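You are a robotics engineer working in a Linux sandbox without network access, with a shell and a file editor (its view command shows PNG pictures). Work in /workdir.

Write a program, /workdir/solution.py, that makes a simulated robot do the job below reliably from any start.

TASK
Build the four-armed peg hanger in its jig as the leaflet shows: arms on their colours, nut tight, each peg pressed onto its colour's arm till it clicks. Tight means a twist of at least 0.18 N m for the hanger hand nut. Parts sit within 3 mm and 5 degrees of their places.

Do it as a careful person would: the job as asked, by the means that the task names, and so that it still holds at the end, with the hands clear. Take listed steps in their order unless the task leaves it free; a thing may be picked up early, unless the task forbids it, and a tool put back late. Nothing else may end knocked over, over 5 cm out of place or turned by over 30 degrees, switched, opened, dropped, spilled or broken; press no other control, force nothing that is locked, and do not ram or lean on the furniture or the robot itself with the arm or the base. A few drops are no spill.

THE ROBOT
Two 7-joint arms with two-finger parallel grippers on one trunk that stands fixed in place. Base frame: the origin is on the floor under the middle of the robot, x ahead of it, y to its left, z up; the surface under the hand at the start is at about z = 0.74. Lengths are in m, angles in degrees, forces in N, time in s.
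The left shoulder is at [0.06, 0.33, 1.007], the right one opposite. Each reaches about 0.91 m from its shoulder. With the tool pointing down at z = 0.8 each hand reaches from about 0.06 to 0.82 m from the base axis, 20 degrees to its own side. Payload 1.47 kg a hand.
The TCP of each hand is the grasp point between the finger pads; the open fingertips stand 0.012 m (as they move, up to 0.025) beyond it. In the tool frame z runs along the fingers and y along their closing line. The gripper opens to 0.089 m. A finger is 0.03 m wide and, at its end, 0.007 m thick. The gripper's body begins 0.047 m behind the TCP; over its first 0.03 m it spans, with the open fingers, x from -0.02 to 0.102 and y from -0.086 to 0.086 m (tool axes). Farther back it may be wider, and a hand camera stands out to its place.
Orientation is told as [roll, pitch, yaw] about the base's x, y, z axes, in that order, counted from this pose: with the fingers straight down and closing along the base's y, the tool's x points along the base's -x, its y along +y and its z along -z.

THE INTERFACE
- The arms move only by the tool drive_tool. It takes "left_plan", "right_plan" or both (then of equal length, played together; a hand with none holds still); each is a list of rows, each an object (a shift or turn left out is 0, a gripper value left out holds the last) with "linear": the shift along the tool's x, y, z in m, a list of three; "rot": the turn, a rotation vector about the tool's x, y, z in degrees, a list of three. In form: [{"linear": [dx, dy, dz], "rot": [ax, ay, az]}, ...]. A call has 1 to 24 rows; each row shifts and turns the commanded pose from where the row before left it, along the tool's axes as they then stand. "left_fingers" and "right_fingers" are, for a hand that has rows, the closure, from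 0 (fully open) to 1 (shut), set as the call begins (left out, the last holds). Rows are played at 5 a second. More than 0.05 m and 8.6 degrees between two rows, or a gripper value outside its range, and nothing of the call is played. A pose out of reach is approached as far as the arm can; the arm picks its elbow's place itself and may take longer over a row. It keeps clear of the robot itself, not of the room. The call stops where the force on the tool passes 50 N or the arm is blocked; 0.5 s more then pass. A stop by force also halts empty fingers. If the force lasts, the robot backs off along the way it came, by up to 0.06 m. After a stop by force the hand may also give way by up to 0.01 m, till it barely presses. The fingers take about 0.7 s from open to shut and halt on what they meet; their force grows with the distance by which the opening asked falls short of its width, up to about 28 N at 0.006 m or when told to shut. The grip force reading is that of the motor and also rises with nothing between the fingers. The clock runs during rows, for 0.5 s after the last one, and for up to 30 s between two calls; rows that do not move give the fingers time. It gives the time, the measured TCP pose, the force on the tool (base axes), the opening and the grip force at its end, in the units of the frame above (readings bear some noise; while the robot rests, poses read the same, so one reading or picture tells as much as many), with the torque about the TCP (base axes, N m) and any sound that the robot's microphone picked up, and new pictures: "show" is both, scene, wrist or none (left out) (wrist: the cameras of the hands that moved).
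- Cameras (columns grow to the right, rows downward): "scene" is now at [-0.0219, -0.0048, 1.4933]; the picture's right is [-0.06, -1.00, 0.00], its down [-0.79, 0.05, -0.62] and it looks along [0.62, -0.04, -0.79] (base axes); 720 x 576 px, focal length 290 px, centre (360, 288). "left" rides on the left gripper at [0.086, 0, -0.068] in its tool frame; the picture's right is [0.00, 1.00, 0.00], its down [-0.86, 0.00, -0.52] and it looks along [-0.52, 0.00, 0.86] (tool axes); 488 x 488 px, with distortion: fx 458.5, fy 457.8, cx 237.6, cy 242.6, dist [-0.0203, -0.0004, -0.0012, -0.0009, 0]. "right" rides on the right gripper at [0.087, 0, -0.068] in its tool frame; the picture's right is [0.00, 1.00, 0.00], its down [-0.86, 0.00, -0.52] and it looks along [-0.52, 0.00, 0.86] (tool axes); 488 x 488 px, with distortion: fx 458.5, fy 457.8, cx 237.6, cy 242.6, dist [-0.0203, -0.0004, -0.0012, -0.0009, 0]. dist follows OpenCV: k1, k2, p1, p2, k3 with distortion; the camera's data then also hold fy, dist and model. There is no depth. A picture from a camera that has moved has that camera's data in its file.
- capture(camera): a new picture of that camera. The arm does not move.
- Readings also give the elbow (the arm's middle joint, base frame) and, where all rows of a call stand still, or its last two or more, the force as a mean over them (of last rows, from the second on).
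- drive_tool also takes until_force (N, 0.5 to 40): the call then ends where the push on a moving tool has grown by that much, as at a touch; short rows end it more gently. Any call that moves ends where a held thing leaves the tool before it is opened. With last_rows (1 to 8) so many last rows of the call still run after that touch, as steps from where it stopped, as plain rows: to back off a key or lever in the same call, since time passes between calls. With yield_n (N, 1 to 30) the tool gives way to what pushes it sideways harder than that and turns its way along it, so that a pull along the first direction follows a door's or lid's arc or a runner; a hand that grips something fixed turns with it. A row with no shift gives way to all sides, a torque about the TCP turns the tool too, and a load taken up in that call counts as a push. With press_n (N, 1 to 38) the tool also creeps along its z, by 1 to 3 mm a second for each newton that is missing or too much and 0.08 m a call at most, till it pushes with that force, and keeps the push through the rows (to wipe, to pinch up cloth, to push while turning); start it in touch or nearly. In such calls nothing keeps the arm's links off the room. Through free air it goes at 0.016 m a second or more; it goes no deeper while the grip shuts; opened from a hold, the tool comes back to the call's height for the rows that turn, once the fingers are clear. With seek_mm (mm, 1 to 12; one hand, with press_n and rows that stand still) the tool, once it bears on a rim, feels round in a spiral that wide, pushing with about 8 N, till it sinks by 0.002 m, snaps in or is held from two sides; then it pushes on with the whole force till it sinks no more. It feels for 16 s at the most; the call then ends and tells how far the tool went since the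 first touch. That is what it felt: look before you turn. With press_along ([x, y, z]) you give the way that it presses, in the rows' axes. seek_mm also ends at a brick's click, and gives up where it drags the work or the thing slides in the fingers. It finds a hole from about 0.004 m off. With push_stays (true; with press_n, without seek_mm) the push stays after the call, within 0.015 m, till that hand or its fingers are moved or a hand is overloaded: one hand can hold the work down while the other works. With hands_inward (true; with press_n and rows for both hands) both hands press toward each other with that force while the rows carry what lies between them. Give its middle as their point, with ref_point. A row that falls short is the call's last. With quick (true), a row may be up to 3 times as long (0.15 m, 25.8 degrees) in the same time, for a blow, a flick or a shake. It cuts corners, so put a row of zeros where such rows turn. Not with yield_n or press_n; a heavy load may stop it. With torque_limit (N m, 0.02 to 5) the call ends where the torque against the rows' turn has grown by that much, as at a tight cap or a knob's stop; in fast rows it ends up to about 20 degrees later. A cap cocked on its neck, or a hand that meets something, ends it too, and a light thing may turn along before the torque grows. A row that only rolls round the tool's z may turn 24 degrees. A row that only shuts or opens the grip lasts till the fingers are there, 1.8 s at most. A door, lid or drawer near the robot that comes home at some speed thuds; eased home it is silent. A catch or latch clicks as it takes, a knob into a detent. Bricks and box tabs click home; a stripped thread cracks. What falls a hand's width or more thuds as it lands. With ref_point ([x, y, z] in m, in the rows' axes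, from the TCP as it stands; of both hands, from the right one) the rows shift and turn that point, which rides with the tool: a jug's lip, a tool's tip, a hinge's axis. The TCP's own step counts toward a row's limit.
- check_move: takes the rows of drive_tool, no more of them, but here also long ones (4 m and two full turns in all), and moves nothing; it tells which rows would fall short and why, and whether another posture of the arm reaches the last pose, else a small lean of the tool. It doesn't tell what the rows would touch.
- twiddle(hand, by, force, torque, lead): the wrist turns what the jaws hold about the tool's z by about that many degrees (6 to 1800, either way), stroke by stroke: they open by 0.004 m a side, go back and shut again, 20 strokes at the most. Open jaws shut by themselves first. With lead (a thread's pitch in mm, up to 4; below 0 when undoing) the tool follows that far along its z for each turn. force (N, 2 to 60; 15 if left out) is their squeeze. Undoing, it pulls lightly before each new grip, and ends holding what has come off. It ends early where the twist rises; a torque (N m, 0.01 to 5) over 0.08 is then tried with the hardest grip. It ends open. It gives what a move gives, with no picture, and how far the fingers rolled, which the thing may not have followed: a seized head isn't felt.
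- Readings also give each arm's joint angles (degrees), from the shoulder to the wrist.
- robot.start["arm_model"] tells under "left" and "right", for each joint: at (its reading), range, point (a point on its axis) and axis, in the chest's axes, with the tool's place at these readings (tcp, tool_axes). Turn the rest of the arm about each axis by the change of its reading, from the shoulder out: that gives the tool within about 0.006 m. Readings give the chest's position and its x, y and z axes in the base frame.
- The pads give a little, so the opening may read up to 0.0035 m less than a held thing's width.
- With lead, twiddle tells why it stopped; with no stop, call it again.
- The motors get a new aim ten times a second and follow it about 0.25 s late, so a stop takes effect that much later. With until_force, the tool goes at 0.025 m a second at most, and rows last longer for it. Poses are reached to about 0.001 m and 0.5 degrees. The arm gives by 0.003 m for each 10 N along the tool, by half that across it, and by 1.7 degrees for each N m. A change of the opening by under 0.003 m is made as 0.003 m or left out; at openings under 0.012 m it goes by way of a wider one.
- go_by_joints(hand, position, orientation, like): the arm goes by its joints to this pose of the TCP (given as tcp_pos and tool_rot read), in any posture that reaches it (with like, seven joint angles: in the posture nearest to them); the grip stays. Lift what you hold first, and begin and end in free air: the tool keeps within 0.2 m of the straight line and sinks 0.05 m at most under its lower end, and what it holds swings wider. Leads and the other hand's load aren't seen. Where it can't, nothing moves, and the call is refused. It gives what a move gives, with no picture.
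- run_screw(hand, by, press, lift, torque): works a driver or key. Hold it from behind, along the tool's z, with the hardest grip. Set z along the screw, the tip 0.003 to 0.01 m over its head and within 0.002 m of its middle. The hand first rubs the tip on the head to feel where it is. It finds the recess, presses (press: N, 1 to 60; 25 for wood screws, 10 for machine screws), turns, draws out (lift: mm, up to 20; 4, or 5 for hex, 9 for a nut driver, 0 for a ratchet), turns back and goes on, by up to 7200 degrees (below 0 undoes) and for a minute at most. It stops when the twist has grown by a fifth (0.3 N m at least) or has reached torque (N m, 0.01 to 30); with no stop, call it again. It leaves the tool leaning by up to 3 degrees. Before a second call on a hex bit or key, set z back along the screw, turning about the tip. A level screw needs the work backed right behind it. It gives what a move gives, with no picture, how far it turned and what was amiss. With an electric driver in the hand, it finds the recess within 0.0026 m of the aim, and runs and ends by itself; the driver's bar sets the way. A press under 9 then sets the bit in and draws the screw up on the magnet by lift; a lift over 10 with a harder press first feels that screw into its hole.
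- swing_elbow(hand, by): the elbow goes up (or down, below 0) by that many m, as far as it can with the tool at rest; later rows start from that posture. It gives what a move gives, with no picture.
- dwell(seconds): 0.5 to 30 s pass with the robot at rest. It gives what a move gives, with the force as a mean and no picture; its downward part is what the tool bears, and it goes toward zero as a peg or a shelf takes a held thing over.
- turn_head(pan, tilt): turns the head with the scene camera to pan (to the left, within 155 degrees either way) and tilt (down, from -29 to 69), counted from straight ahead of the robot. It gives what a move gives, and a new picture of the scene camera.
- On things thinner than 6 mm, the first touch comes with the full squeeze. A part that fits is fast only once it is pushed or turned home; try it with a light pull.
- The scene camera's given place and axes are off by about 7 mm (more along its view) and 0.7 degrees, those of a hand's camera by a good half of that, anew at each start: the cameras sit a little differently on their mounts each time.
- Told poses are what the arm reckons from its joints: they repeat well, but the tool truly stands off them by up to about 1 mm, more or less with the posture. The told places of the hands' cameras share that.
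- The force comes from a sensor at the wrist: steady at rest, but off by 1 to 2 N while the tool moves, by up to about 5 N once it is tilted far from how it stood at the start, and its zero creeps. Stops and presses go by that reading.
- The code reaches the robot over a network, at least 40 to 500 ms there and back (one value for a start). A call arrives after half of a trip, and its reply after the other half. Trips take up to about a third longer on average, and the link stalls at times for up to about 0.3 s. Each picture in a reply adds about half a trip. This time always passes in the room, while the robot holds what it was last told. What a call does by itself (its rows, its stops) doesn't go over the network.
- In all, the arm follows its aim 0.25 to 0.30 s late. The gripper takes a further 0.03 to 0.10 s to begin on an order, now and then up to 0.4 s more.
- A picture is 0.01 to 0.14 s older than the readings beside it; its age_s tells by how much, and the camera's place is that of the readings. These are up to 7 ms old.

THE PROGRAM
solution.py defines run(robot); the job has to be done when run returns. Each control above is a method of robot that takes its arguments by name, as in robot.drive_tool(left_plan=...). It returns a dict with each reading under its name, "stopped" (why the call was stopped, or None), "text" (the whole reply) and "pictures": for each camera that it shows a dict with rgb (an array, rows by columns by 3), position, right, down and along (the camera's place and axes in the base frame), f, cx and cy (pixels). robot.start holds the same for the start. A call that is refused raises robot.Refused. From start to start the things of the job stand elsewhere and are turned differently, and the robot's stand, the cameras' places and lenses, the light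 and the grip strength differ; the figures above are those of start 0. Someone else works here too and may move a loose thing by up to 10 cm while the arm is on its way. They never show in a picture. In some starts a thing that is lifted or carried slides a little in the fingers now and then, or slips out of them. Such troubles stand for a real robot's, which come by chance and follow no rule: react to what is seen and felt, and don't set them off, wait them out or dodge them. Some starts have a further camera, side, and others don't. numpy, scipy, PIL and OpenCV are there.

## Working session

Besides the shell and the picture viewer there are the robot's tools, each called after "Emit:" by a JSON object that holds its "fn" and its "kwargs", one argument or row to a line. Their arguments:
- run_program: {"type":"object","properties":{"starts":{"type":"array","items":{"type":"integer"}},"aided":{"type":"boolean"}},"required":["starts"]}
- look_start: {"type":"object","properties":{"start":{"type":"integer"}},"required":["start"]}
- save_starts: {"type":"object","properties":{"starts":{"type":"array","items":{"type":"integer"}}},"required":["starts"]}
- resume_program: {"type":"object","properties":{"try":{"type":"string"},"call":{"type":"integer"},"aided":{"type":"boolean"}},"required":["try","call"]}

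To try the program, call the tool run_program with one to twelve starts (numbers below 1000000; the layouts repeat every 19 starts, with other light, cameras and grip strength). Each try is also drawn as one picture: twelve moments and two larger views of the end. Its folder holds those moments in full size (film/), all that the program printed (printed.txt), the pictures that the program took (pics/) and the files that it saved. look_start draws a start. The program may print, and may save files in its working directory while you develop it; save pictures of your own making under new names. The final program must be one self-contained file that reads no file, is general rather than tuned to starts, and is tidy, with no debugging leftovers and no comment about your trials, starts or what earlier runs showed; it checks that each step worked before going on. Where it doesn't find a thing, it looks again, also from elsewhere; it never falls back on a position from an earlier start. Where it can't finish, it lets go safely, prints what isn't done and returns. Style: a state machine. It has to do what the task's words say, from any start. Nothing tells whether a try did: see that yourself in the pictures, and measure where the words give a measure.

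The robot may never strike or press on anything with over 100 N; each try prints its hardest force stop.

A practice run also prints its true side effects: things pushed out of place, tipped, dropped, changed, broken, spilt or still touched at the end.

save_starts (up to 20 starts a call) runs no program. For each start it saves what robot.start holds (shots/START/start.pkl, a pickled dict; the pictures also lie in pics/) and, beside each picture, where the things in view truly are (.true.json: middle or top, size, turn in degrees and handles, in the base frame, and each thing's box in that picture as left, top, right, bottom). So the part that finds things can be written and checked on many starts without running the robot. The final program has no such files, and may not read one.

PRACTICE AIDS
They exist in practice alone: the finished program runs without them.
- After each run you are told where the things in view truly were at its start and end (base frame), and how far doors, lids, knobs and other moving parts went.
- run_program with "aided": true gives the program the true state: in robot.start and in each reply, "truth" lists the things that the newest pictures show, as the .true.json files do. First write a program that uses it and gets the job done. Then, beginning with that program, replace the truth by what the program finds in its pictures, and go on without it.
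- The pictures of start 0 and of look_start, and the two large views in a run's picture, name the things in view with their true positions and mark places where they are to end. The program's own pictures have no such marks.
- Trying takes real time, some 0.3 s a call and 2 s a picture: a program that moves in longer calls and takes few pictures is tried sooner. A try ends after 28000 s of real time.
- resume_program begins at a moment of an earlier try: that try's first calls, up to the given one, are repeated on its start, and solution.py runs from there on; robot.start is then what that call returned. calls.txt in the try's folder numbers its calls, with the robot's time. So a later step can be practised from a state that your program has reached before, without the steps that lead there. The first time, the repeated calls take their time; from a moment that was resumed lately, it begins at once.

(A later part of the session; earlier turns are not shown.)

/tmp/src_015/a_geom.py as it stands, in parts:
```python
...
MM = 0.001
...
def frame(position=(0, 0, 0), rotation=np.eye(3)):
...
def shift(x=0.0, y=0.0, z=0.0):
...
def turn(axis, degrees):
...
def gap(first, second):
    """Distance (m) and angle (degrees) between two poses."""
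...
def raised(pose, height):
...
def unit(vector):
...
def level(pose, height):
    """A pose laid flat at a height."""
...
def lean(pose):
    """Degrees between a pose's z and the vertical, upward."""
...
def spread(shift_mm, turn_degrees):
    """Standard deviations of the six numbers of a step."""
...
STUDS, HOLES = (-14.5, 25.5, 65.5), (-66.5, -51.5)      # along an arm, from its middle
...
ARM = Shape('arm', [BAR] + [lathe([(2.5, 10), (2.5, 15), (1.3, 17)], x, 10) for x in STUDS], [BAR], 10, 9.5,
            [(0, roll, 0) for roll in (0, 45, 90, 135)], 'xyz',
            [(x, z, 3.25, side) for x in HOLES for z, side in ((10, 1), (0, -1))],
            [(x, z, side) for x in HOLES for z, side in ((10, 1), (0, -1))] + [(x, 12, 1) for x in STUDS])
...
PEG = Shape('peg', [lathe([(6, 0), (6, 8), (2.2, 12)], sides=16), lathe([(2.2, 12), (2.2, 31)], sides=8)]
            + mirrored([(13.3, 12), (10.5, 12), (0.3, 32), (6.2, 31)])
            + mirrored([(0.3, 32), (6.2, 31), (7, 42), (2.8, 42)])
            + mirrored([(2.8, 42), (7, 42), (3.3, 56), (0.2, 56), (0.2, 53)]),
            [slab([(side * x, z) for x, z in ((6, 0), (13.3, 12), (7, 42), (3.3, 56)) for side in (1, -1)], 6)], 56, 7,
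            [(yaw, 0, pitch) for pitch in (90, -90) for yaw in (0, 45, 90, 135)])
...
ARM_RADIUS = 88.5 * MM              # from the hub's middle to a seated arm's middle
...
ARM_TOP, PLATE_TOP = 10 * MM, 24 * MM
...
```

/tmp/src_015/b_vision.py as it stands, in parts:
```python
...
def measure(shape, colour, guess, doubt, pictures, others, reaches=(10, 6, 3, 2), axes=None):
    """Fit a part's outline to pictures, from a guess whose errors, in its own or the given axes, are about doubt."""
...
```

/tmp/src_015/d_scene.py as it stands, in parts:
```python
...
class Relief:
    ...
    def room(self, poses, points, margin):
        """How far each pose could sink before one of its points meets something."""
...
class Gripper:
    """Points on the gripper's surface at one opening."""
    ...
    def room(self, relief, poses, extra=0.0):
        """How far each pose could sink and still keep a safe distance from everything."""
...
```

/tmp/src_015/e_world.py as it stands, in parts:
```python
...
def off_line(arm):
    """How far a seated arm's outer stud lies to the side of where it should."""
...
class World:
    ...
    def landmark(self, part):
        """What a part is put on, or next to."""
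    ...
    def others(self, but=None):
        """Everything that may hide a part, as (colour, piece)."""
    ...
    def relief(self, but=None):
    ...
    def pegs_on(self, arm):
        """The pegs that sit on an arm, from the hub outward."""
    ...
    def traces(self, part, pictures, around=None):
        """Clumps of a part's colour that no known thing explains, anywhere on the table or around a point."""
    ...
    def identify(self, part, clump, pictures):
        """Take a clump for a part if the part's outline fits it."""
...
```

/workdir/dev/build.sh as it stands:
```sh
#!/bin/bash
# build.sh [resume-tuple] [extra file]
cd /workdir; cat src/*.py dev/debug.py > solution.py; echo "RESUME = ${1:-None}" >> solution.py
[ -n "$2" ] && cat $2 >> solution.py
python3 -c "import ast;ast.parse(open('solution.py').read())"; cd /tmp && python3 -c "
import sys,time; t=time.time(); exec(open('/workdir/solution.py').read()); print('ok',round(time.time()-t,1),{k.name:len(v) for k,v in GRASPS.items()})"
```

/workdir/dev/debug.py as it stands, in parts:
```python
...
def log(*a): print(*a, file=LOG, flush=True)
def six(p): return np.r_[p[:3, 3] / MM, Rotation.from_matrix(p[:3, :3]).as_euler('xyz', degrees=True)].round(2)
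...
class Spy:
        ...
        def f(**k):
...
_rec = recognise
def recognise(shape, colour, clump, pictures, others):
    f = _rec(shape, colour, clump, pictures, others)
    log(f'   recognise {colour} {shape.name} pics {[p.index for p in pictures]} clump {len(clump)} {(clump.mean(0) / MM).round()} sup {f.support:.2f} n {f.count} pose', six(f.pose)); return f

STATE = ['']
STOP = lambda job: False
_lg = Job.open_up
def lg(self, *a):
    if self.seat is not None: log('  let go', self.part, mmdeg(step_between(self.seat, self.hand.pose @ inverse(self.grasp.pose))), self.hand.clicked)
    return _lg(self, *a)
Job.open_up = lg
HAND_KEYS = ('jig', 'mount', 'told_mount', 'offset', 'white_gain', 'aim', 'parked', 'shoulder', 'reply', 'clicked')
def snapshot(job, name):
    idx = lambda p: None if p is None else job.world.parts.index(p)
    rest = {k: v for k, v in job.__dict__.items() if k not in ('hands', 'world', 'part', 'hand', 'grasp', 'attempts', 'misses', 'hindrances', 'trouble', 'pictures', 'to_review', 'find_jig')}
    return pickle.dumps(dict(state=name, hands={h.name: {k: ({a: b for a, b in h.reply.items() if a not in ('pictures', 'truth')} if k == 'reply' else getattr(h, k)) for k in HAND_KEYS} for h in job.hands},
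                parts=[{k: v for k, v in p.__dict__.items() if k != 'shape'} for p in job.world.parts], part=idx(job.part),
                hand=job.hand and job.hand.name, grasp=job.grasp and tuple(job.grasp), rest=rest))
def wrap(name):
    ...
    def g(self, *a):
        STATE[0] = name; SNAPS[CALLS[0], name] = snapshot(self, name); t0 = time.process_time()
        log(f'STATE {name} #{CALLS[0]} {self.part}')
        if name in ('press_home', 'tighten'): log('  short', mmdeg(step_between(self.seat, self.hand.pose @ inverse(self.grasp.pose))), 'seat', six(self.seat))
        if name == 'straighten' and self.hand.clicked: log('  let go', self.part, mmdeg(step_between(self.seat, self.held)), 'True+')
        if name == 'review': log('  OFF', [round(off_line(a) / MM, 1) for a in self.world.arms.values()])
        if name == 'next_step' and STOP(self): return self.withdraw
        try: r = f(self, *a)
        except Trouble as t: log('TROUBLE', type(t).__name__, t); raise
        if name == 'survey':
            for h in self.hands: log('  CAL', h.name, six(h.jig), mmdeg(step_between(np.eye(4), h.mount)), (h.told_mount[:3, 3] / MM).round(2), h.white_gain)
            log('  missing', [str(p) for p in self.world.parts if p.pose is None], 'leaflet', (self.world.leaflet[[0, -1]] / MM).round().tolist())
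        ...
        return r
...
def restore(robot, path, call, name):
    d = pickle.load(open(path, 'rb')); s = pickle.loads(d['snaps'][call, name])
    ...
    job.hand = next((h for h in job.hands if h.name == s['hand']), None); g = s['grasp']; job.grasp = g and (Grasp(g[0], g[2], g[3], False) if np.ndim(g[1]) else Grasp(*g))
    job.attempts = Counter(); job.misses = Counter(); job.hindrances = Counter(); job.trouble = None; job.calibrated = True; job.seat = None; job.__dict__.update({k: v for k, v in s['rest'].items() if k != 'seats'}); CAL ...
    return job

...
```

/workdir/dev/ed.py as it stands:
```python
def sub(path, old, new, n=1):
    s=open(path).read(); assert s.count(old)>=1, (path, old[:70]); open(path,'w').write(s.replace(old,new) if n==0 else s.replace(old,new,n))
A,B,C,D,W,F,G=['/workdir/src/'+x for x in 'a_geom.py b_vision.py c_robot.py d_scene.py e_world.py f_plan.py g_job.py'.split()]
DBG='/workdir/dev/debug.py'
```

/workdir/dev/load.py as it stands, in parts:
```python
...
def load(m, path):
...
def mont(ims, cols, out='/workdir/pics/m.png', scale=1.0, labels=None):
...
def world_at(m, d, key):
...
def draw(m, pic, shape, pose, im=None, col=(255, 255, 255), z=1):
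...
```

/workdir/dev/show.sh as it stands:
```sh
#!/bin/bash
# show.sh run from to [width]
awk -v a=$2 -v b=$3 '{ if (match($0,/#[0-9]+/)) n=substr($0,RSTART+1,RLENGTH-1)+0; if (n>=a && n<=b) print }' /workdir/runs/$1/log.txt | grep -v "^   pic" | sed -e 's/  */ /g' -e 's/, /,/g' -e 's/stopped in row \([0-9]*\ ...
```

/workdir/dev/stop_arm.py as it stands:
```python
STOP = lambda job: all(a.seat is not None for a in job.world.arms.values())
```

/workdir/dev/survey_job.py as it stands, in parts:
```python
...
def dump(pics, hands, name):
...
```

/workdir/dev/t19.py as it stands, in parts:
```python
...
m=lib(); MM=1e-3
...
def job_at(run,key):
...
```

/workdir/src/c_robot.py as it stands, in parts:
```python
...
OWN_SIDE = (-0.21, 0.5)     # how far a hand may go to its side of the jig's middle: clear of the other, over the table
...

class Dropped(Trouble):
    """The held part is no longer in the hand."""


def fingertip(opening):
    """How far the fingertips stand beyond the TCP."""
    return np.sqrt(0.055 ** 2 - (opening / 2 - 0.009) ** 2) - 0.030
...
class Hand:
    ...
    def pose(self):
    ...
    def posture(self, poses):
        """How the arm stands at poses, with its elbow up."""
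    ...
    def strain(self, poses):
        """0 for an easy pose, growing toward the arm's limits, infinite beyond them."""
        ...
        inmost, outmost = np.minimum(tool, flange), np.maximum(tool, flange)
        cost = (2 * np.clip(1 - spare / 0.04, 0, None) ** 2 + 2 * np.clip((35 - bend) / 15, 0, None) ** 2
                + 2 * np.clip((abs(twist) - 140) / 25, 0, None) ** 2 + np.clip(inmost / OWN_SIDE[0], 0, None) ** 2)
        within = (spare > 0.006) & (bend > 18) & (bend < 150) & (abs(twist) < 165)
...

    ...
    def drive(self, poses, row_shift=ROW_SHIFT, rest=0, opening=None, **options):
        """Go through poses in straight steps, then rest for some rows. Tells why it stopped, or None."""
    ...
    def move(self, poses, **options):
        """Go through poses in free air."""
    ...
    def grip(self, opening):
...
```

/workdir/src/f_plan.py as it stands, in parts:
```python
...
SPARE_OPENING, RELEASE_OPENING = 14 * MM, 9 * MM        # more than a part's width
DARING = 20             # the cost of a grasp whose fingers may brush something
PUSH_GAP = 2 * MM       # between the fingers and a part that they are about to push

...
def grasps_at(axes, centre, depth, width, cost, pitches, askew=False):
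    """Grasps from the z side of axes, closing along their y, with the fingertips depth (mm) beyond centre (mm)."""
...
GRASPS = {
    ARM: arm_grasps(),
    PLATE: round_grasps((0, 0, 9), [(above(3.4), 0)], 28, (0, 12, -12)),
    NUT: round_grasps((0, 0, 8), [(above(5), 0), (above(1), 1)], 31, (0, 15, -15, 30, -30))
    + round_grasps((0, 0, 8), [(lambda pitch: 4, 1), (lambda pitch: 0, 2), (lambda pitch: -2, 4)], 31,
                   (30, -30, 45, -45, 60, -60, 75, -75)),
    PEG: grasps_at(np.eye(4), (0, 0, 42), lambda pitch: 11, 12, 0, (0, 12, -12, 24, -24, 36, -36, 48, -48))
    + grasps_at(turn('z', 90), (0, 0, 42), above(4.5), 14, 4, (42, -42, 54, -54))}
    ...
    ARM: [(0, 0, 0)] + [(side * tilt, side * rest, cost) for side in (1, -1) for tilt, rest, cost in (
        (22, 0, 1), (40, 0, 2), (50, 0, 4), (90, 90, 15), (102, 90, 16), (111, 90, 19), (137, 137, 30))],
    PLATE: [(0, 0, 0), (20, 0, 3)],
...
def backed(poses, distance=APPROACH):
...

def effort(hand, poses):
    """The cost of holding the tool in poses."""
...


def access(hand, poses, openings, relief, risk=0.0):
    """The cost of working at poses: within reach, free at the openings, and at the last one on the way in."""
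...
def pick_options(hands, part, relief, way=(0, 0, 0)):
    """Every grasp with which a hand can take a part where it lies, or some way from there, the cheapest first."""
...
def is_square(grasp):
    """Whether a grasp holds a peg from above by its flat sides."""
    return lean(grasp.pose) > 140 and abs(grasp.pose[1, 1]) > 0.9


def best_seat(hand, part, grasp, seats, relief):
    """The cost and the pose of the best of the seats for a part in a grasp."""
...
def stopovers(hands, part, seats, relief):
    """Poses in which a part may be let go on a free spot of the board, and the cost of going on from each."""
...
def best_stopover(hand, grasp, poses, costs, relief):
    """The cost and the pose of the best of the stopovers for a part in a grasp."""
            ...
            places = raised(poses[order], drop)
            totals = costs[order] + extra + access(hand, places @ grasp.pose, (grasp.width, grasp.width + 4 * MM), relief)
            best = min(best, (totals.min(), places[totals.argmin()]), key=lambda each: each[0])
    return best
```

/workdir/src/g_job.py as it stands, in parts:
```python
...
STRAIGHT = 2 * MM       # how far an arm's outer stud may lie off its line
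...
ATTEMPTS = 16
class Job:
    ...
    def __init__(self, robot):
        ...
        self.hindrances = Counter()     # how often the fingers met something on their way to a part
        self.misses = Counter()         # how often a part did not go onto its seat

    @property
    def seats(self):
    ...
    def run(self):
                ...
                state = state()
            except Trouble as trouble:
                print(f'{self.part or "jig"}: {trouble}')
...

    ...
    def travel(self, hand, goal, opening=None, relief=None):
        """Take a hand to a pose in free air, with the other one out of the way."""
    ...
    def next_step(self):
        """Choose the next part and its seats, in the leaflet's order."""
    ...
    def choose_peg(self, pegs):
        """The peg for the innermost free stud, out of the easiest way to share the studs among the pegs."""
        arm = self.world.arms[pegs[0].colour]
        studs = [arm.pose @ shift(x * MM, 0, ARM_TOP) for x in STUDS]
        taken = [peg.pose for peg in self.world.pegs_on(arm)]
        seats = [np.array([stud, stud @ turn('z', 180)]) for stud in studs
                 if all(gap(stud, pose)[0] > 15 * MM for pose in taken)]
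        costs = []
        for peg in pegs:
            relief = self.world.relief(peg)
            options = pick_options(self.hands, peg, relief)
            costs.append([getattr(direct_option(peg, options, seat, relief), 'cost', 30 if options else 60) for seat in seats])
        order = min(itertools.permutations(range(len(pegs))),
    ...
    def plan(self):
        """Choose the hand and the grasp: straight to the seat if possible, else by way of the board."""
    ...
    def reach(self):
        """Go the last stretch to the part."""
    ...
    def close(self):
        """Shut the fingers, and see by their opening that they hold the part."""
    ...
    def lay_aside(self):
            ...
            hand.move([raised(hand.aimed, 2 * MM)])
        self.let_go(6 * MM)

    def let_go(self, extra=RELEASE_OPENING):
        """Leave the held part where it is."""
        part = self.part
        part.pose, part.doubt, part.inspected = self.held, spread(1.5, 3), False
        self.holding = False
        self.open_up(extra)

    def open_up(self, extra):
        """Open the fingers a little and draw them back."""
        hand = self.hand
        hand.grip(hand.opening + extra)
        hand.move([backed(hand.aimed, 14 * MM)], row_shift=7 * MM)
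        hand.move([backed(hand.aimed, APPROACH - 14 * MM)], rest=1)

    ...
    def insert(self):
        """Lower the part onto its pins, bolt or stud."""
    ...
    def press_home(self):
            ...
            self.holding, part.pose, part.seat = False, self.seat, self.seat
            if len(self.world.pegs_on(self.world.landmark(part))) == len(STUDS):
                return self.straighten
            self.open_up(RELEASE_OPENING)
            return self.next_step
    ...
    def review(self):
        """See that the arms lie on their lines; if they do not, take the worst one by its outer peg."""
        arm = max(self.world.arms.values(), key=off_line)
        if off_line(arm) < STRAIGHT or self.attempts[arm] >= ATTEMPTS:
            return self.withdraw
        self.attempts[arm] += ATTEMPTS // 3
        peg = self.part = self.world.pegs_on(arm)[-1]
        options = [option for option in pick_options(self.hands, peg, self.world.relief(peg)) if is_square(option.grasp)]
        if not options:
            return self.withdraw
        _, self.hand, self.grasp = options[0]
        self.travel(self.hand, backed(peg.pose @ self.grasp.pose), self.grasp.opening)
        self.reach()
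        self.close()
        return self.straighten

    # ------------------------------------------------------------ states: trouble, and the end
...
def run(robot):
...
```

```bash
cd /workdir && python3 - <<'E'
import sys,re; sys.path.insert(0,'dev')
from ed import *
sub(F,'''def effort(hand, poses):''','''def slipped(poses, steps):
    """Tool poses after steps that open the fingers by SLIP_OPENING each, and slide the lower one out level."""
    poses, rise = poses.copy(), poses[..., 2:3, 1]
    poses[..., :3, 3] += steps * np.concatenate([-10 * MM * rise * poses[..., :2, 1], SLIP_OPENING / 2 * abs(rise)], -1)
    return poses


def effort(hand, poses):''')
sub(F,'''PUSH_GAP = 2 * MM ''','''SLIP_STEPS, SLIP_OPENING = 3, 6 * MM        # how a part that is laid down is let go
PUSH_GAP = 2 * MM ''')
sub(F,'''            totals = costs[order] + extra + access(hand, places @ grasp.pose, (grasp.width, grasp.width + 4 * MM), relief)
''','''            tools = places @ grasp.pose
            totals = (costs[order] + extra + access(hand, tools, (grasp.width, grasp.width + 4 * MM), relief) / 2
                      + access(hand, slipped(tools, SLIP_STEPS), [grasp.width + SLIP_STEPS * SLIP_OPENING], relief) / 2)
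''')
sub(G,'''        self.let_go(6 * MM)

    def let_go(self, extra=RELEASE_OPENING):
        """Leave the held part where it is."""
        part = self.part
        part.pose, part.doubt, part.inspected = self.held, spread(1.5, 3), False
        self.holding = False
        self.open_up(extra)

    def open_up(self, extra):
        """Open the fingers a little and draw them back."""
        hand = self.hand
        hand.grip(hand.opening + extra)
        hand.move([backed(hand.aimed, 14 * MM)], row_shift=7 * MM)
''','''        self.leave()
        start, opening = hand.aimed, hand.opening
        for step in range(1, SLIP_STEPS + 1):
            hand.drive([slipped(start, step)], rest=1, opening=opening + step * SLIP_OPENING)
        self.draw_back()

    def leave(self):
        """Note that the held part stays where it is."""
        part = self.part
        part.pose, part.doubt, part.inspected = self.held, spread(1.5, 3), False
        self.holding = False

    def let_go(self):
        self.leave()
        self.open_up(RELEASE_OPENING)

    def open_up(self, extra):
        self.hand.grip(self.hand.opening + extra)
        self.draw_back()

    def draw_back(self):
        hand = self.hand
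        hand.move([backed(hand.aimed, 14 * MM)], row_shift=7 * MM)
''')
E
dev/build.sh '("/workdir/runs/017_start48/dump.pkl", 221, "plan")' dev/stop_arm.py; cat > dev/st.sh <<'E'
#!/bin/bash
# st.sh run [max lines]
grep "STATE \(shove\|set_down\|insert\|search\|take_stock\|give_up\|withdraw\|realign\|review\)\|TROUBLE\|recognise\|Error\|line " /workdir/runs/$1/log.txt | sed -e 's/  */ /g' -e 's/pics \[[^]]*\] clump [0-9]* \[[^]]*\]//' | cut -c1-130 | head -${2:-50}
E
chmod +x dev/st.sh
```

```text
ok 1.5 {'arm': 6060, 'clamp plate': 72, 'nut': 816, 'peg': 26}
```

Emit:
{"fn": "resume_program", "kwargs": {
  "try": "017_start48",
  "call": 221
}}

```text
start 48: the program ran to its end; ended at 544 s after 80 calls; force stops 0; side effects: none; picture: runs/018_start48/film.png
truly, at the start (base frame, m): pink hanger arm middle [0.671, -0.265, 0.762], turned 0.0 degrees; yellow hanger arm middle [0.793, 0.006, 0.747], turned 93.0 degrees; blue hanger arm middle [0.671, 0.205, 0.762], turned 0.0 degrees; green hanger arm middle [0.625, -0.163, 0.762], turned 57.0 degrees; hanger clamp plate middle [0.745, 0.299, 0.761], turned -62.0 degrees; hanger hand nut middle [0.737, -0.37, 0.762], turned 83.0 degrees; pink hanger peg middle [0.549, -0.273, 0.782], turned 0.0 degrees; pink hanger peg middle [0.549, 0.155, 0.782], turned 0.0 degrees; pink hanger peg middle [0.491, -0.331, 0.782], turned 0.0 degrees; yellow hanger peg middle [0.491, 0.213, 0.782], turned 0.0 degrees; yellow hanger peg middle [0.491, -0.215, 0.782], turned 0.0 degrees; yellow hanger peg middle [0.549, 0.271, 0.782], turned 0.0 degrees; blue hanger peg middle [0.549, 0.213, 0.782], turned 0.0 degrees; blue hanger peg middle [0.491, 0.271, 0.782], turned 0.0 degrees; blue hanger peg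 middle [0.549, -0.215, 0.782], turned 0.0 degrees; green hanger peg middle [0.491, -0.273, 0.782], turned 0.0 degrees
truly, at the end (base frame, m): pink hanger arm middle [0.674, -0.093, 0.847], turned -45.0 degrees; yellow hanger arm middle [0.674, 0.033, 0.847], turned 45.0 degrees; blue hanger arm middle [0.549, 0.032, 0.847], turned 135.0 degrees; green hanger arm middle [0.549, -0.092, 0.847], turned -135.0 degrees; hanger clamp plate middle [0.745, 0.299, 0.761], turned -62.0 degrees; hanger hand nut middle [0.737, -0.37, 0.762], turned 83.0 degrees; pink hanger peg middle [0.549, -0.273, 0.782], turned 0.0 degrees; pink hanger peg middle [0.549, 0.155, 0.782], turned 0.0 degrees; pink hanger peg middle [0.491, -0.331, 0.782], turned 0.0 degrees; yellow hanger peg middle [0.491, 0.213, 0.782], turned 0.0 degrees; yellow hanger peg middle [0.491, -0.215, 0.782], turned 0.0 degrees; yellow hanger peg middle [0.549, 0.271, 0.782], turned 0.0 degrees; blue hanger peg middle [0.549, 0.213, 0.782], turned 0.0 degrees; blue hanger peg middle [0.491, 0.271, 0.782], turned 0.0 degrees; blue hanger peg middle [0.549, -0.215, 0.782], turned 0.0 degrees; green hanger peg middle [0.491, -0.273, 0.782], turned 0.0 degrees
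Not fitted: white clamp plate, orange nut, pink peg, pink peg, pink peg, yellow peg, yellow peg, yellow peg, blue peg, blue peg, blue peg, green peg, green peg, green peg
```

```bash
cd /workdir && r=$(ls runs | tail -1); dev/st.sh $r; grep "STATE set_down" -A12 runs/$r/log.txt | grep "measure" | sed 's/  */ /g' | cut -c1-100 | awk 'NR%2==0'
```

```text
STATE set_down #229 yellow arm
 recognise yellow arm  sup 0.99 n 628 pose [ 29.86 -181.39 -72.52 136.59 0.05 147.61]
STATE set_down #259 yellow arm
 recognise yellow arm  sup 1.00 n 662 pose [ 84.18 -214.03 -85.88 -1.15 -0.04 118.52]
STATE insert #290 yellow arm
STATE withdraw #300 yellow arm
 measure yellow arm pics [2] sup 0.93 n 160 pose [ 26.97 -183.31 -47.03 112.27 -0.19 150.07] step [-
 measure yellow arm pics [8] sup 0.94 n 100 pose [ 86.24 -211.85 -54.37 40.04 -0.45 120.45] step [-0
```

```bash
cd /workdir && python3 - <<'E'
import sys; sys.path.insert(0,'dev')
from ed import *
sub(F,"(102, 90, 16), (111, 90, 19), (137, 137, 30)","(102, 90, 16), (137, 137, 30)")
E
cat > dev/t22.py <<'E'
import sys; sys.path.insert(0,'dev')
from t19 import *
d=pickle.load(open('runs/015_start56/dump.pkl','rb')); print([k for k in d['snaps'] if k[1] in('plan',) and k[0]>380])
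job=job_at('015_start56',(496,'pick')); w,part=job.world,job.part; rel=w.relief(part); H=job.hands[1]
print(part,six(part.pose),six(job.seats[0]),(w.leaflet[[0,-1]]*1e3).round().tolist(),six(H.jig))
for pitch in (20,24,28,32,36,40):
  for g in m.grasps_at(np.eye(4),(0,0,42),lambda p:11,12,0,(pitch,-pitch)):
    for seat in job.seats:
      P=seat@g.pose; po=H.posture(P)
      if po.spare>-0.03 and g.pose[1,1]>0:
        gr=m.Gripper(0.021); Q=part.pose@g.pose; Q2=part.pose@m.turn('z',180)@g.pose; go=m.Gripper(0.026)
        print(pitch,'x',P[:3,0].round(1),'spare %.1f bend %.0f tw %.0f'%(po.spare*1e3,po.bend,po.twist),'back %.1f up %.1f'%(H.posture(m.backed(P)).spare*1e3,H.posture(m.raised(P,0.015)).spare*1e3),'room',np.r_[rel.room(P,gr.fingers,2*MM),rel.room(P,gr.knuckles,6*MM),rel.room(P,gr.body,10*MM)]*1e3,'pick',m.access(H,np.array([Q,Q2]),(0.012,0.026),rel))
E
python3 dev/t22.py
```

```text
[(413, 'plan'), (468, 'plan'), (496, 'plan'), (676, 'plan')]
yellow peg [-120. -185.  -86.    0.    0.    0.] [107.87 109.34  10.     0.     0.    45.83] [[237.0, -257.0, -96.0], [510.0, 220.0, 175.0]] [661.61 -30.23 838.82   0.     0.     0.04]
20 x [0.7 0.7 0.3] spare -6.5 bend 82 tw -73 back -11.1 up -9.4 room [26.12 47.3  39.57] pick [ inf 1.41]
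20 x [-0.7 -0.7 -0.3] spare -6.5 bend 82 tw 107 back -11.1 up -9.4 room [26.12 47.3  17.78] pick [1.41  inf]
24 x [0.6 0.7 0.4] spare -0.3 bend 81 tw -75 back -3.7 up -3.0 room [25.38 38.11 37.48] pick [ inf 1.61]
24 x [-0.6 -0.7 -0.4] spare -0.3 bend 81 tw 105 back -3.7 up -3.0 room [25.38 32.52 11.37] pick [1.61  inf]
28 x [0.6 0.6 0.5] spare 5.1 bend 74 tw -80 back 2.9 up 2.6 room [24.71 21.88 35.15] pick [ inf 1.84]
28 x [-0.6 -0.6 -0.5] spare 5.1 bend 74 tw 100 back 2.9 up 2.6 room [24.71 19.85  6.45] pick [1.84  inf]
32 x [0.6 0.6 0.5] spare 9.9 bend 71 tw -84 back 8.7 up 7.7 room [24.13 13.08 32.57] pick [ inf 2.11]
32 x [-0.6 -0.6 -0.5] spare 9.9 bend 71 tw 96 back 8.7 up 7.7 room [24.13 13.08  2.69] pick [2.11  inf]
36 x [0.6 0.6 0.6] spare 14.2 bend 69 tw -88 back 13.9 up 12.2 room [23.64  8.37 29.77] pick [ inf 2.41]
36 x [-0.6 -0.6 -0.6] spare 14.2 bend 69 tw 92 back 13.9 up 12.2 room [23.64  9.2  -3.57] pick [2.41  inf]
40 x [0.5 0.5 0.6] spare 17.9 bend 68 tw -91 back 18.5 up 16.2 room [23.23 -1.48 26.76] pick [ inf 2.75]
40 x [-0.5 -0.5 -0.6] spare 17.9 bend 68 tw 89 back 18.5 up 16.2 room [ 23.23  -1.48 -10.29] pick [2.75  inf]
```

```bash
cd /workdir && dev/show.sh 015_start56 490 530 150 | grep -v "^ #" ; cat > dev/t23.py <<'E'
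import sys; sys.path.insert(0,'dev')
from t19 import *
job=job_at('015_start56',(496,'plan')); w,part=job.world,job.part; rel=w.relief(part)
for o in m.pick_options(job.hands,part,rel): print(o.hand.name,round(o.cost,1),six(o.grasp.pose),m.is_square(o.grasp),m.best_seat(o.hand,part,o.grasp,job.seats,rel)[0])
E
python3 dev/t23.py | grep left
```

```text
 let go yellow peg [-0.36 0.25 -0.95 0.07 -0.16 -0.45] True
STATE next_step #496 yellow peg
STATE plan #496 yellow peg
 grasp left [ -5.66 0. 54.71 180. 24. 180. ] askew False w 0.012 cpu 0.4
STATE pick #496 yellow peg
 measure yellow peg pics [101] sup 0.95 n 129 pose [-119.45 -184.52 -85.95 0.14 0.03 1.85] step [0.55 0.48 0.05 0.13 0.04 1.85]
 measure yellow peg pics [102] sup 0.71 n 42 pose [-119.28 -184.93 -51.24 0.31 0.11 1.78] step [ 0.17 -0.27 0.07 0.01 0.13 -0.01]
 measure yellow peg pics [102] sup 0.74 n 43 pose [-118.94 -184.94 -51.5 0.31 -2.2 1.78] step [ 1.4 -0.29 -0.22 0.02 -2.18 -0.02]
 grasp left [ -5.47 0.26 54.54 179.98 24.03 179.99] askew False w 0.012 cpu 0.2
STATE deliver #508 yellow peg
 grasp left [ -5.47 0.26 54.54 179.98 24.03 179.99] askew False w 0.012 cpu 0.0
STATE set_down #508 yellow peg
 measure yellow peg pics [103] sup 0.75 n 46 pose [ 88.91 210.55 -65.31 -0.25 -0.09 30.2 ] step [ 0.06 -0.01 -0.02 -0.04 0.07 -0.02]
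 measure yellow peg pics [103] sup 0.84 n 53 pose [ 87.46 209.75 -64.3 -0.22 1.77 30.19] step [ 0.03 0.01 -1.04 -0.07 1.93 -0. ]
 let go yellow peg [-99.65 -83.13 -95.91 0.08 -0.37 164.38] True
STATE examine #515 yellow peg
 recognise yellow peg pics [104,105,106] clump 956 [ 88. 209. -60.] sup 0.55 n 138 pose [ 80.15 203.2 -84.54 -0.84 11.95 32.49]
TROUBLE Lost it is not where it was
STATE recover #523 yellow peg
STATE next_step #524 yellow peg
STATE search #524 yellow peg
left 2.1 [ -5.66   0.    54.71 180.    24.   180.  ] True inf
left 2.1 [ -5.66  -0.    54.71 180.   -24.    -0.  ] True inf
left 2.9 [ -2.89   0.    55.61 180.    12.   180.  ] True inf
left 2.9 [ -2.89  -0.    55.61 180.   -12.    -0.  ] True inf
left 3.5 [ -8.18   0.    53.26 180.    36.   180.  ] True inf
left 3.5 [ -8.18  -0.    53.26 180.   -36.    -0.  ] True inf
left 5.4 [-10.34  -0.    51.31 180.   -48.    -0.  ] False inf
left 5.4 [-10.34   0.    51.31 180.    48.   180.  ] False inf
```

```bash
cd /workdir && cat > dev/t23.py <<'E'
import sys; sys.path.insert(0,'dev')
from t19 import *
job=job_at('015_start56',(496,'plan')); w,part=job.world,job.part; rel=w.relief(part); H=job.hands[1]
for pitch in (24,28,30,32,36):
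  for g in m.grasps_at(np.eye(4),(0,0,42),lambda p:11,12,0,(pitch,-pitch)):
    for seat in job.seats:
      P=seat@g.pose; po=H.posture(P)
      if po.spare>-0.03 and g.pose[1,1]>0:
        gr=m.Gripper(0.021)
        print(pitch,P[:3,0].round(1),m.effort(H,P).round(1),[(np.r_[rel.room(Q,gr.fingers,2*MM)-1.5*MM,rel.room(Q,gr.knuckles,6*MM)-4*MM,rel.room(Q,gr.body,10*MM)-6*MM]*1e3).round().tolist() for Q in (P,m.backed(P,0.0135),m.backed(P))], m.access(H,P[None],(0.012,0.021),rel), (rel.room(P,m.Gripper(0.012).knuckles,6*MM)*1e3-4).round())
E
python3 dev/t23.py
```

```text
24 [0.6 0.7 0.4] inf [[24.0, 34.0, 31.0], [36.0, 15.0, 44.0], [65.0, 43.0, 73.0]] [inf] [16.]
24 [-0.6 -0.7 -0.4] inf [[24.0, 29.0, 5.0], [36.0, 15.0, 21.0], [65.0, 43.0, 57.0]] [inf] [16.]
28 [0.6 0.6 0.5] inf [[23.0, 18.0, 29.0], [35.0, 12.0, 41.0], [63.0, 40.0, 69.0]] [inf] [11.]
28 [-0.6 -0.6 -0.5] inf [[23.0, 16.0, 0.0], [35.0, 12.0, 15.0], [63.0, 40.0, 51.0]] [inf] [11.]
30 [0.6 0.6 0.5] 2.3 [[23.0, 10.0, 28.0], [35.0, 11.0, 40.0], [62.0, 43.0, 66.0]] [inf] [10.]
30 [-0.6 -0.6 -0.5] 2.3 [[23.0, 10.0, -0.0], [35.0, 11.0, 13.0], [62.0, 44.0, 46.0]] [inf] [10.]
32 [0.6 0.6 0.5] 2.3 [[23.0, 9.0, 27.0], [34.0, 10.0, 38.0], [61.0, 44.0, 63.0]] [4.08] [6.]
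32 [-0.6 -0.6 -0.5] 2.3 [[23.0, 9.0, -3.0], [34.0, 10.0, 10.0], [61.0, 44.0, 41.0]] [inf] [7.]
36 [0.6 0.6 0.6] 2.3 [[22.0, 4.0, 24.0], [33.0, 8.0, 32.0], [59.0, 42.0, 57.0]] [inf] [-1.]
36 [-0.6 -0.6 -0.6] 2.3 [[22.0, 5.0, -10.0], [33.0, 8.0, 5.0], [59.0, 43.0, 31.0]] [inf] [-1.]
```

```bash
cd /workdir && python3 - <<'E'
import sys; sys.path.insert(0,'dev')
from ed import *
sub(B,'''def recognise(shape, colour, clump, pictures, others):
    """The pose of a part that fills a clump of points, out of all the ways in which it may lie."""
    middle = clump.mean(0)
    along = np.linalg.svd((clump - middle) * (1, 1, 0.5), full_matrices=False)[2][0]
    across = unit(np.cross((1e-3, 0, 1), along))
    extent = np.percentile((clump - middle) @ along, (0.5, 99.5))
    slack = shape.size - np.ptp(extent) / 2
    fits = []
    for offset in (0, -slack, slack) if shape is ARM and abs(slack) > 6 * MM else (0,):
        place = frame(middle + (extent.mean() + offset) * along, np.c_[along, across, np.cross(along, across)])
        for posture in shape.postures:
            guess = place @ posture @ frame(-shape.middle)
            fits.append(measure(shape, colour, guess, spread(8, 25), pictures, others, (14, 9, 5, 2)))
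    fits.sort(key=lambda fit: -fit.support * fit.count)
''','''def guesses(shape, clump):
    """Rough poses in which a part may fill a clump of points."""
    middle = clump.mean(0)
    longest = np.linalg.svd((clump - middle) * (1, 1, 0.5), full_matrices=False)[2][0]
    for along in (unit(longest * (1, 1, 0)), np.eye(3)[2]) if shape is PEG else (longest,):
        across = unit(np.cross((1e-3, 0, 1), along))
        extent = np.percentile((clump - middle) @ along, (0.5, 99.5))
        slack = shape.size - np.ptp(extent) / 2
        for offset in (0, -slack, slack) if shape is ARM and abs(slack) > 6 * MM else (0,):
            place = frame(middle + (extent.mean() + offset) * along, np.c_[along, across, np.cross(along, across)])
            yield from (place @ posture @ frame(-shape.middle) for posture in shape.postures)


def recognise(shape, colour, clump, pictures, others):
    """The pose of a part that fills a clump of points, out of all the ways in which it may lie."""
    fits = [measure(shape, colour, guess, spread(8, 25), pictures, others, (14, 9, 5, 2)) for guess in guesses(shape, clump)]
    fits.sort(key=lambda fit: -fit.support * fit.count)
''')
E
cat > dev/t24.py <<'E'
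import sys; sys.path.insert(0,'dev')
from t19 import *
hands,pics,d=load(m,'runs/015_start56/dump.pkl')
w,s=world_at(m,d,(515,'examine')); part=w.parts[s['part']]; print(six(part.pose))
P=pics[104:107]; cl=w.traces(part,P,part.pose[:3,3])[0]; print(cl.min(0)*1e3,cl.max(0)*1e3)
t=time.time(); f=m.recognise(part.shape,part.colour,cl,P,w.others(part)); print(six(f.pose),f.support,f.count,time.time()-t)
print(w.identify(part,cl,P),six(part.pose))
mont([draw(m,p,part.shape,part.pose)[120:370,120:370] for p in P],3,scale=1.4)
E
python3 dev/t24.py
```

```text
[ 89.81 210.05 -85.91  -0.25  -0.09  30.2 ]
[ 73.49 198.73 -84.75] [100.99 221.23 -32.25]
[  88.81  209.65  -85.24    0.01   -0.04 -149.12] 0.9338842975206612 226 0.7129087448120117
True [  88.9   209.65  -85.92    0.03   -0.02 -149.21]
```

View /workdir/pics/m.png

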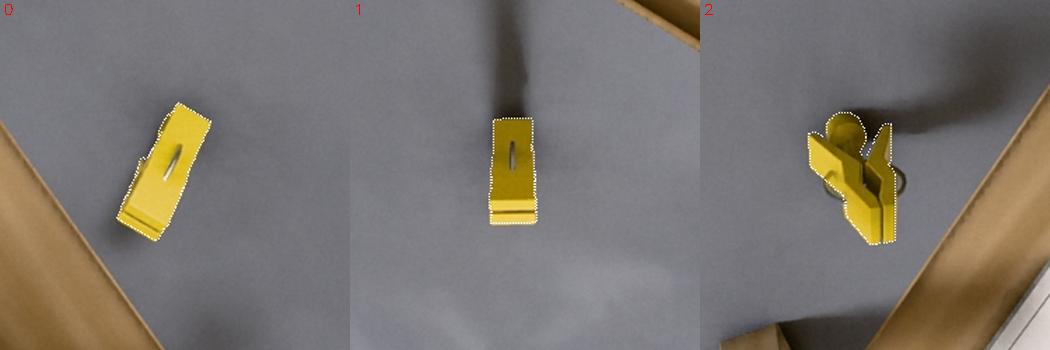

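```bash
cd /workdir && python3 - <<'E'
import sys; sys.path.insert(0,'dev')
from ed import *
sub(F,"lambda pitch: 11, 12, 0, (0, 12, -12, 24, -24, 36, -36, 48, -48))","lambda pitch: 11, 12, 0, (0, 12, -12, 22, -22, 30, -30, 37, -37, 46, -46))")
sub(F,"return lean(grasp.pose) > 140 and","return lean(grasp.pose) > 130 and")
sub(C,"cost = (2 * np.clip(1 - spare / 0.04, 0, None) ** 2 + 2 * np.clip((35 - bend) / 15, 0, None) ** 2\n                + 2 * np.clip((abs(twist) - 140) / 25, 0, None) ** 2 + np.clip(inmost / OWN_SIDE[0], 0, None) ** 2)",
"nearness = [1 - spare / 0.04, 2 - spare / 0.006, (35 - bend) / 15, (abs(twist) - 140) / 25, 0.7 * inmost / OWN_SIDE[0]]\n        cost = 2 * (np.clip(nearness, 0, None) ** 2).sum(0)")
sub(G,'''        """The peg for the innermost free stud, out of the easiest way to share the studs among the pegs."""
''','''        """The peg for the next free stud, out of the easiest way to share the studs among the pegs.

        The studs are taken from the hub outward, unless the hand has to lean far over the inner ones to reach the last.
        """
''')
sub(G,'''                 if all(gap(stud, pose)[0] > 15 * MM for pose in taken)]
        costs = []
''','''                 if all(gap(stud, pose)[0] > 15 * MM for pose in taken)]
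        steep = np.array([grasp.pose for grasp in GRASPS[PEG] if lean(grasp.pose) > 155])
        if min(hand.strain(seats[-1][:, None] @ steep).min() for hand in self.hands) > 1.5:
            seats.reverse()
        costs = []
''')
sub(G,'''            if len(self.world.pegs_on(self.world.landmark(part))) == len(STUDS):
                return self.straighten
''','''            if np.linalg.norm(self.seat[:2, 3]) > ARM_RADIUS + np.mean(STUDS[1:]) * MM:
                return self.straighten
''')
sub(G,'''        """See that the arms lie on their lines; if they do not, take the worst one by its outer peg."""''',
'''        """See that the arms lie on their lines; if they do not, take the worst one by an outer peg."""''')
sub(G,'''        peg = self.part = self.world.pegs_on(arm)[-1]
        options = [option for option in pick_options(self.hands, peg, self.world.relief(peg)) if is_square(option.grasp)]
        if not options:
            return self.withdraw
        _, self.hand, self.grasp = options[0]
        self.travel(self.hand, backed(peg.pose @ self.grasp.pose), self.grasp.opening)
        self.reach()
        self.close()
        return self.straighten
''','''        for peg in self.world.pegs_on(arm)[:0:-1]:
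            for option in pick_options(self.hands, peg, self.world.relief(peg)):
                if is_square(option.grasp) and option.cost < DARING:
                    self.part, self.hand, self.grasp = peg, option.hand, option.grasp
                    self.travel(self.hand, backed(peg.pose @ self.grasp.pose), self.grasp.opening)
                    self.reach()
                    self.close()
                    return self.straighten
        return self.review
''')
sub(G,'''        arm = max(self.world.arms.values(), key=off_line)
        if off_line(arm) < STRAIGHT or self.attempts[arm] >= ATTEMPTS:
            return self.withdraw
        self.attempts[arm] += ATTEMPTS // 3
''','''        askew = [arm for arm in self.world.arms.values() if off_line(arm) > STRAIGHT and self.corrections[arm] < 3]
        if not askew:
            return self.withdraw
        arm = max(askew, key=off_line)
        self.corrections[arm] += 1
''')
sub(G,'''        self.misses = Counter()         # how often a part did not go onto its seat
''','''        self.misses = Counter()         # how often a part did not go onto its seat
        self.corrections = Counter()    # how often an arm was taken to be straightened
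''')
sub(DBG,"'hindrances',","'hindrances', 'corrections',")
sub(DBG,"job.hindrances = Counter();","job.hindrances = Counter(); job.corrections = Counter();")
E
cat > dev/t25.py <<'E'
import sys,glob; sys.path.insert(0,'dev')
from t19 import *
# plan all pegs offline from the state after the nut, for shifted stands
def allpegs(run,dx=0,dy=0):
    d=pickle.load(open(f'runs/{run}/dump.pkl','rb'))
    for k in sorted(d['snaps']):
        if k[1]=='next_step':
            w,s=world_at(m,d,k)
            if w.nut.seat is not None: break
    job=job_at(run,k); w=job.world
    for h in job.hands: h.jig=m.shift(dx-h.jig[0,3],dy-h.jig[1,3])@h.jig
    out=[]
    for i in range(12):
        job.next_step(); part=job.part; p0=part.pose[:2,3]
        try: job.plan()
        except m.Trouble as e: out.append('FAIL'); part.pose=part.seat=job.seats[0]; continue
        part.pose=None; rel=w.relief(); c,seat=m.best_seat(job.hand,part,job.grasp,job.seats,rel); via=''
        if c==np.inf:
            c,pose=m.best_stopover(job.hand,job.grasp,*m.stopovers(job.hands,part,job.seats,rel),rel); via='VIA'
            if c<np.inf:
                part.pose=pose; job.plan(); part.pose=None; c,seat=m.best_seat(job.hand,part,job.grasp,job.seats,rel)
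            if c==np.inf: out.append('STUCK'); part.pose=part.seat=job.seats[0]; continue
        part.pose=part.seat=seat; tool=seat@job.grasp.pose
        out.append(f'{via}{part.colour[0]}{round(np.linalg.norm(seat[:2,3])*1e3)}{job.hand.name[0]}:{round(180-m.lean(tool))}/{round(float(job.hand.posture(tool).spare)*1e3)}')
    print(run[-2:],dx,dy,' '.join(out))
for dx,dy in ((.661,-.03),(.661,-.08),(.661,.02),(.611,-.08),(.611,.02),(.411,-.08),(.711,-.03)): allpegs('015_start56',dx,dy)
E
python3 dev/t25.py
```

```text
56 0.661 -0.03 p74r:12/32 p114r:12/18 p154r:22/21 y153l:37/17 y73l:22/18 y113l:30/18 b74r:0/54 b114l:0/114 b154l:0/151 g73r:0/103 g113r:0/138 g153r:22/80
56 0.661 -0.08 p74r:12/51 p114r:12/34 p154r:22/38 VIAy153r:22/10 y73r:12/42 STUCK b74r:0/79 b114l:0/90 b154l:0/128 g73r:0/121 g113r:0/155 g153r:22/99
56 0.661 0.02 p154r:30/13 p74l:12/16 p114r:22/13 y73l:12/28 y113l:22/31 y153l:22/18 b74l:0/99 b114r:0/32 b154l:0/171 g73r:0/81 g113r:0/118 g153r:22/58
56 0.611 -0.08 p74r:0/72 p114r:0/53 p154r:0/33 y73l:12/20 y113l:22/23 y153l:22/16 b74r:0/121 b114l:0/130 b154l:0/168 g73r:0/166 g113r:0/200 g153r:22/143
56 0.611 0.02 p74r:0/35 p114r:12/41 p154r:12/29 y73l:0/52 y113l:0/36 y153l:22/62 b74r:0/65 b114l:0/179 b154l:0/215 g73r:0/123 g113r:0/160 g153r:22/99
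56 0.411 -0.08 p74l:0/92 p114r:12/211 p154r:12/191 y73l:0/164 y113l:12/151 y153l:22/166 b74r:0/178 b114l:0/179 b154l:12/197 g73r:0/118 g113r:12/136 g153r:22/142
56 0.711 -0.03 STUCK VIAp114r:37/14 p74r:30/16 STUCK VIAy113r:30/11 VIAy73r:22/19 b74l:0/35 b114l:0/71 b154r:0/28 g73r:22/149 g113r:0/94 g153r:0/129
```

```bash
cd /workdir && python3 - <<'E'
import sys; sys.path.insert(0,'dev')
from ed import *
sub(G,'''        studs = [arm.pose @ shift(x * MM, 0, ARM_TOP) for x in STUDS]
        taken = [peg.pose for peg in self.world.pegs_on(arm)]
        seats = [np.array([stud, stud @ turn('z', 180)]) for stud in studs
                 if all(gap(stud, pose)[0] > 15 * MM for pose in taken)]
        steep = np.array([grasp.pose for grasp in GRASPS[PEG] if lean(grasp.pose) > 155])
        if min(hand.strain(seats[-1][:, None] @ steep).min() for hand in self.hands) > 1.5:
            seats.reverse()
''','''        seats = [np.array([arm.pose @ shift(x * MM, 0, ARM_TOP) @ turn('z', yaw) for yaw in (0, 180)]) for x in STUDS]
        steep = np.array([grasp.pose for grasp in GRASPS[PEG] if lean(grasp.pose) > 155])
        if min(hand.strain(seats[-1][:, None] @ steep).min() for hand in self.hands) > 1:
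            seats.reverse()
        seats = [seat for seat in seats if all(gap(seat[0], peg.pose)[0] > 15 * MM for peg in self.world.pegs_on(arm))]
''')
E
python3 dev/t25.py
```

```text
56 0.661 -0.03 p74r:12/32 p114r:12/18 p154r:22/21 y153l:37/17 y113l:30/18 y73l:22/18 b74r:0/54 b114l:0/114 b154l:0/151 g73r:0/103 g113r:0/138 g153r:22/80
56 0.661 -0.08 p74r:12/51 p114r:12/34 p154r:22/38 VIAy153r:22/10 VIAy113r:22/47 y73r:12/42 b74r:0/79 b114l:0/90 b154l:0/128 g73r:0/121 g113r:0/155 g153r:22/99
56 0.661 0.02 p154r:30/13 p114r:22/13 p74l:12/16 y73l:12/28 y113l:22/31 y153l:22/18 b74l:0/99 b114r:0/32 b154l:0/171 g73r:0/81 g113r:0/118 g153r:22/58
56 0.611 -0.08 p74r:0/72 p114r:0/53 p154r:0/33 y73l:12/20 y113l:22/23 y153l:22/16 b74r:0/121 b114l:0/130 b154l:0/168 g73r:0/166 g113r:0/200 g153r:22/143
56 0.611 0.02 p74r:0/35 p114r:12/41 p154r:12/29 y73l:0/52 y113l:0/36 y153l:22/62 b74r:0/65 b114l:0/179 b154l:0/215 g73r:0/123 g113r:0/160 g153r:22/99
56 0.411 -0.08 p74l:0/92 p114r:12/211 p154r:12/191 y73l:0/164 y113l:12/151 y153l:22/166 b74r:0/178 b114l:0/179 b154l:12/197 g73r:0/118 g113r:12/136 g153r:22/142
56 0.711 -0.03 STUCK VIAp114r:37/14 p74r:30/16 STUCK VIAy113r:30/11 VIAy73r:22/19 b74l:0/35 b114l:0/71 b154r:0/28 g73r:22/149 g113r:0/94 g153r:0/129
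```

```bash
cd /workdir && python3 - <<'E'
import sys; sys.path.insert(0,'dev')
from ed import *
sub(C,'''class Dropped(Trouble):
    """The held part is no longer in the hand."""
''','''class Dropped(Trouble):
    """The held part is no longer in the hand."""


TROUBLES = (Trouble, ValueError, IndexError, cv2.error)     # a fit to a poor picture may break down, too
''')
sub(G,"except Trouble as trouble:","except TROUBLES as trouble:",0)
sub(DBG,"        except Trouble as t: log('TROUBLE', type(t).__name__, t); raise\n","        except Trouble as t: log('TROUBLE', type(t).__name__, t); raise\n        except Exception: log('TROUBLE', traceback.format_exc()); raise\n")
E
dev/build.sh
```

```text
ok 1.5 {'arm': 6060, 'clamp plate': 72, 'nut': 816, 'peg': 30}
```

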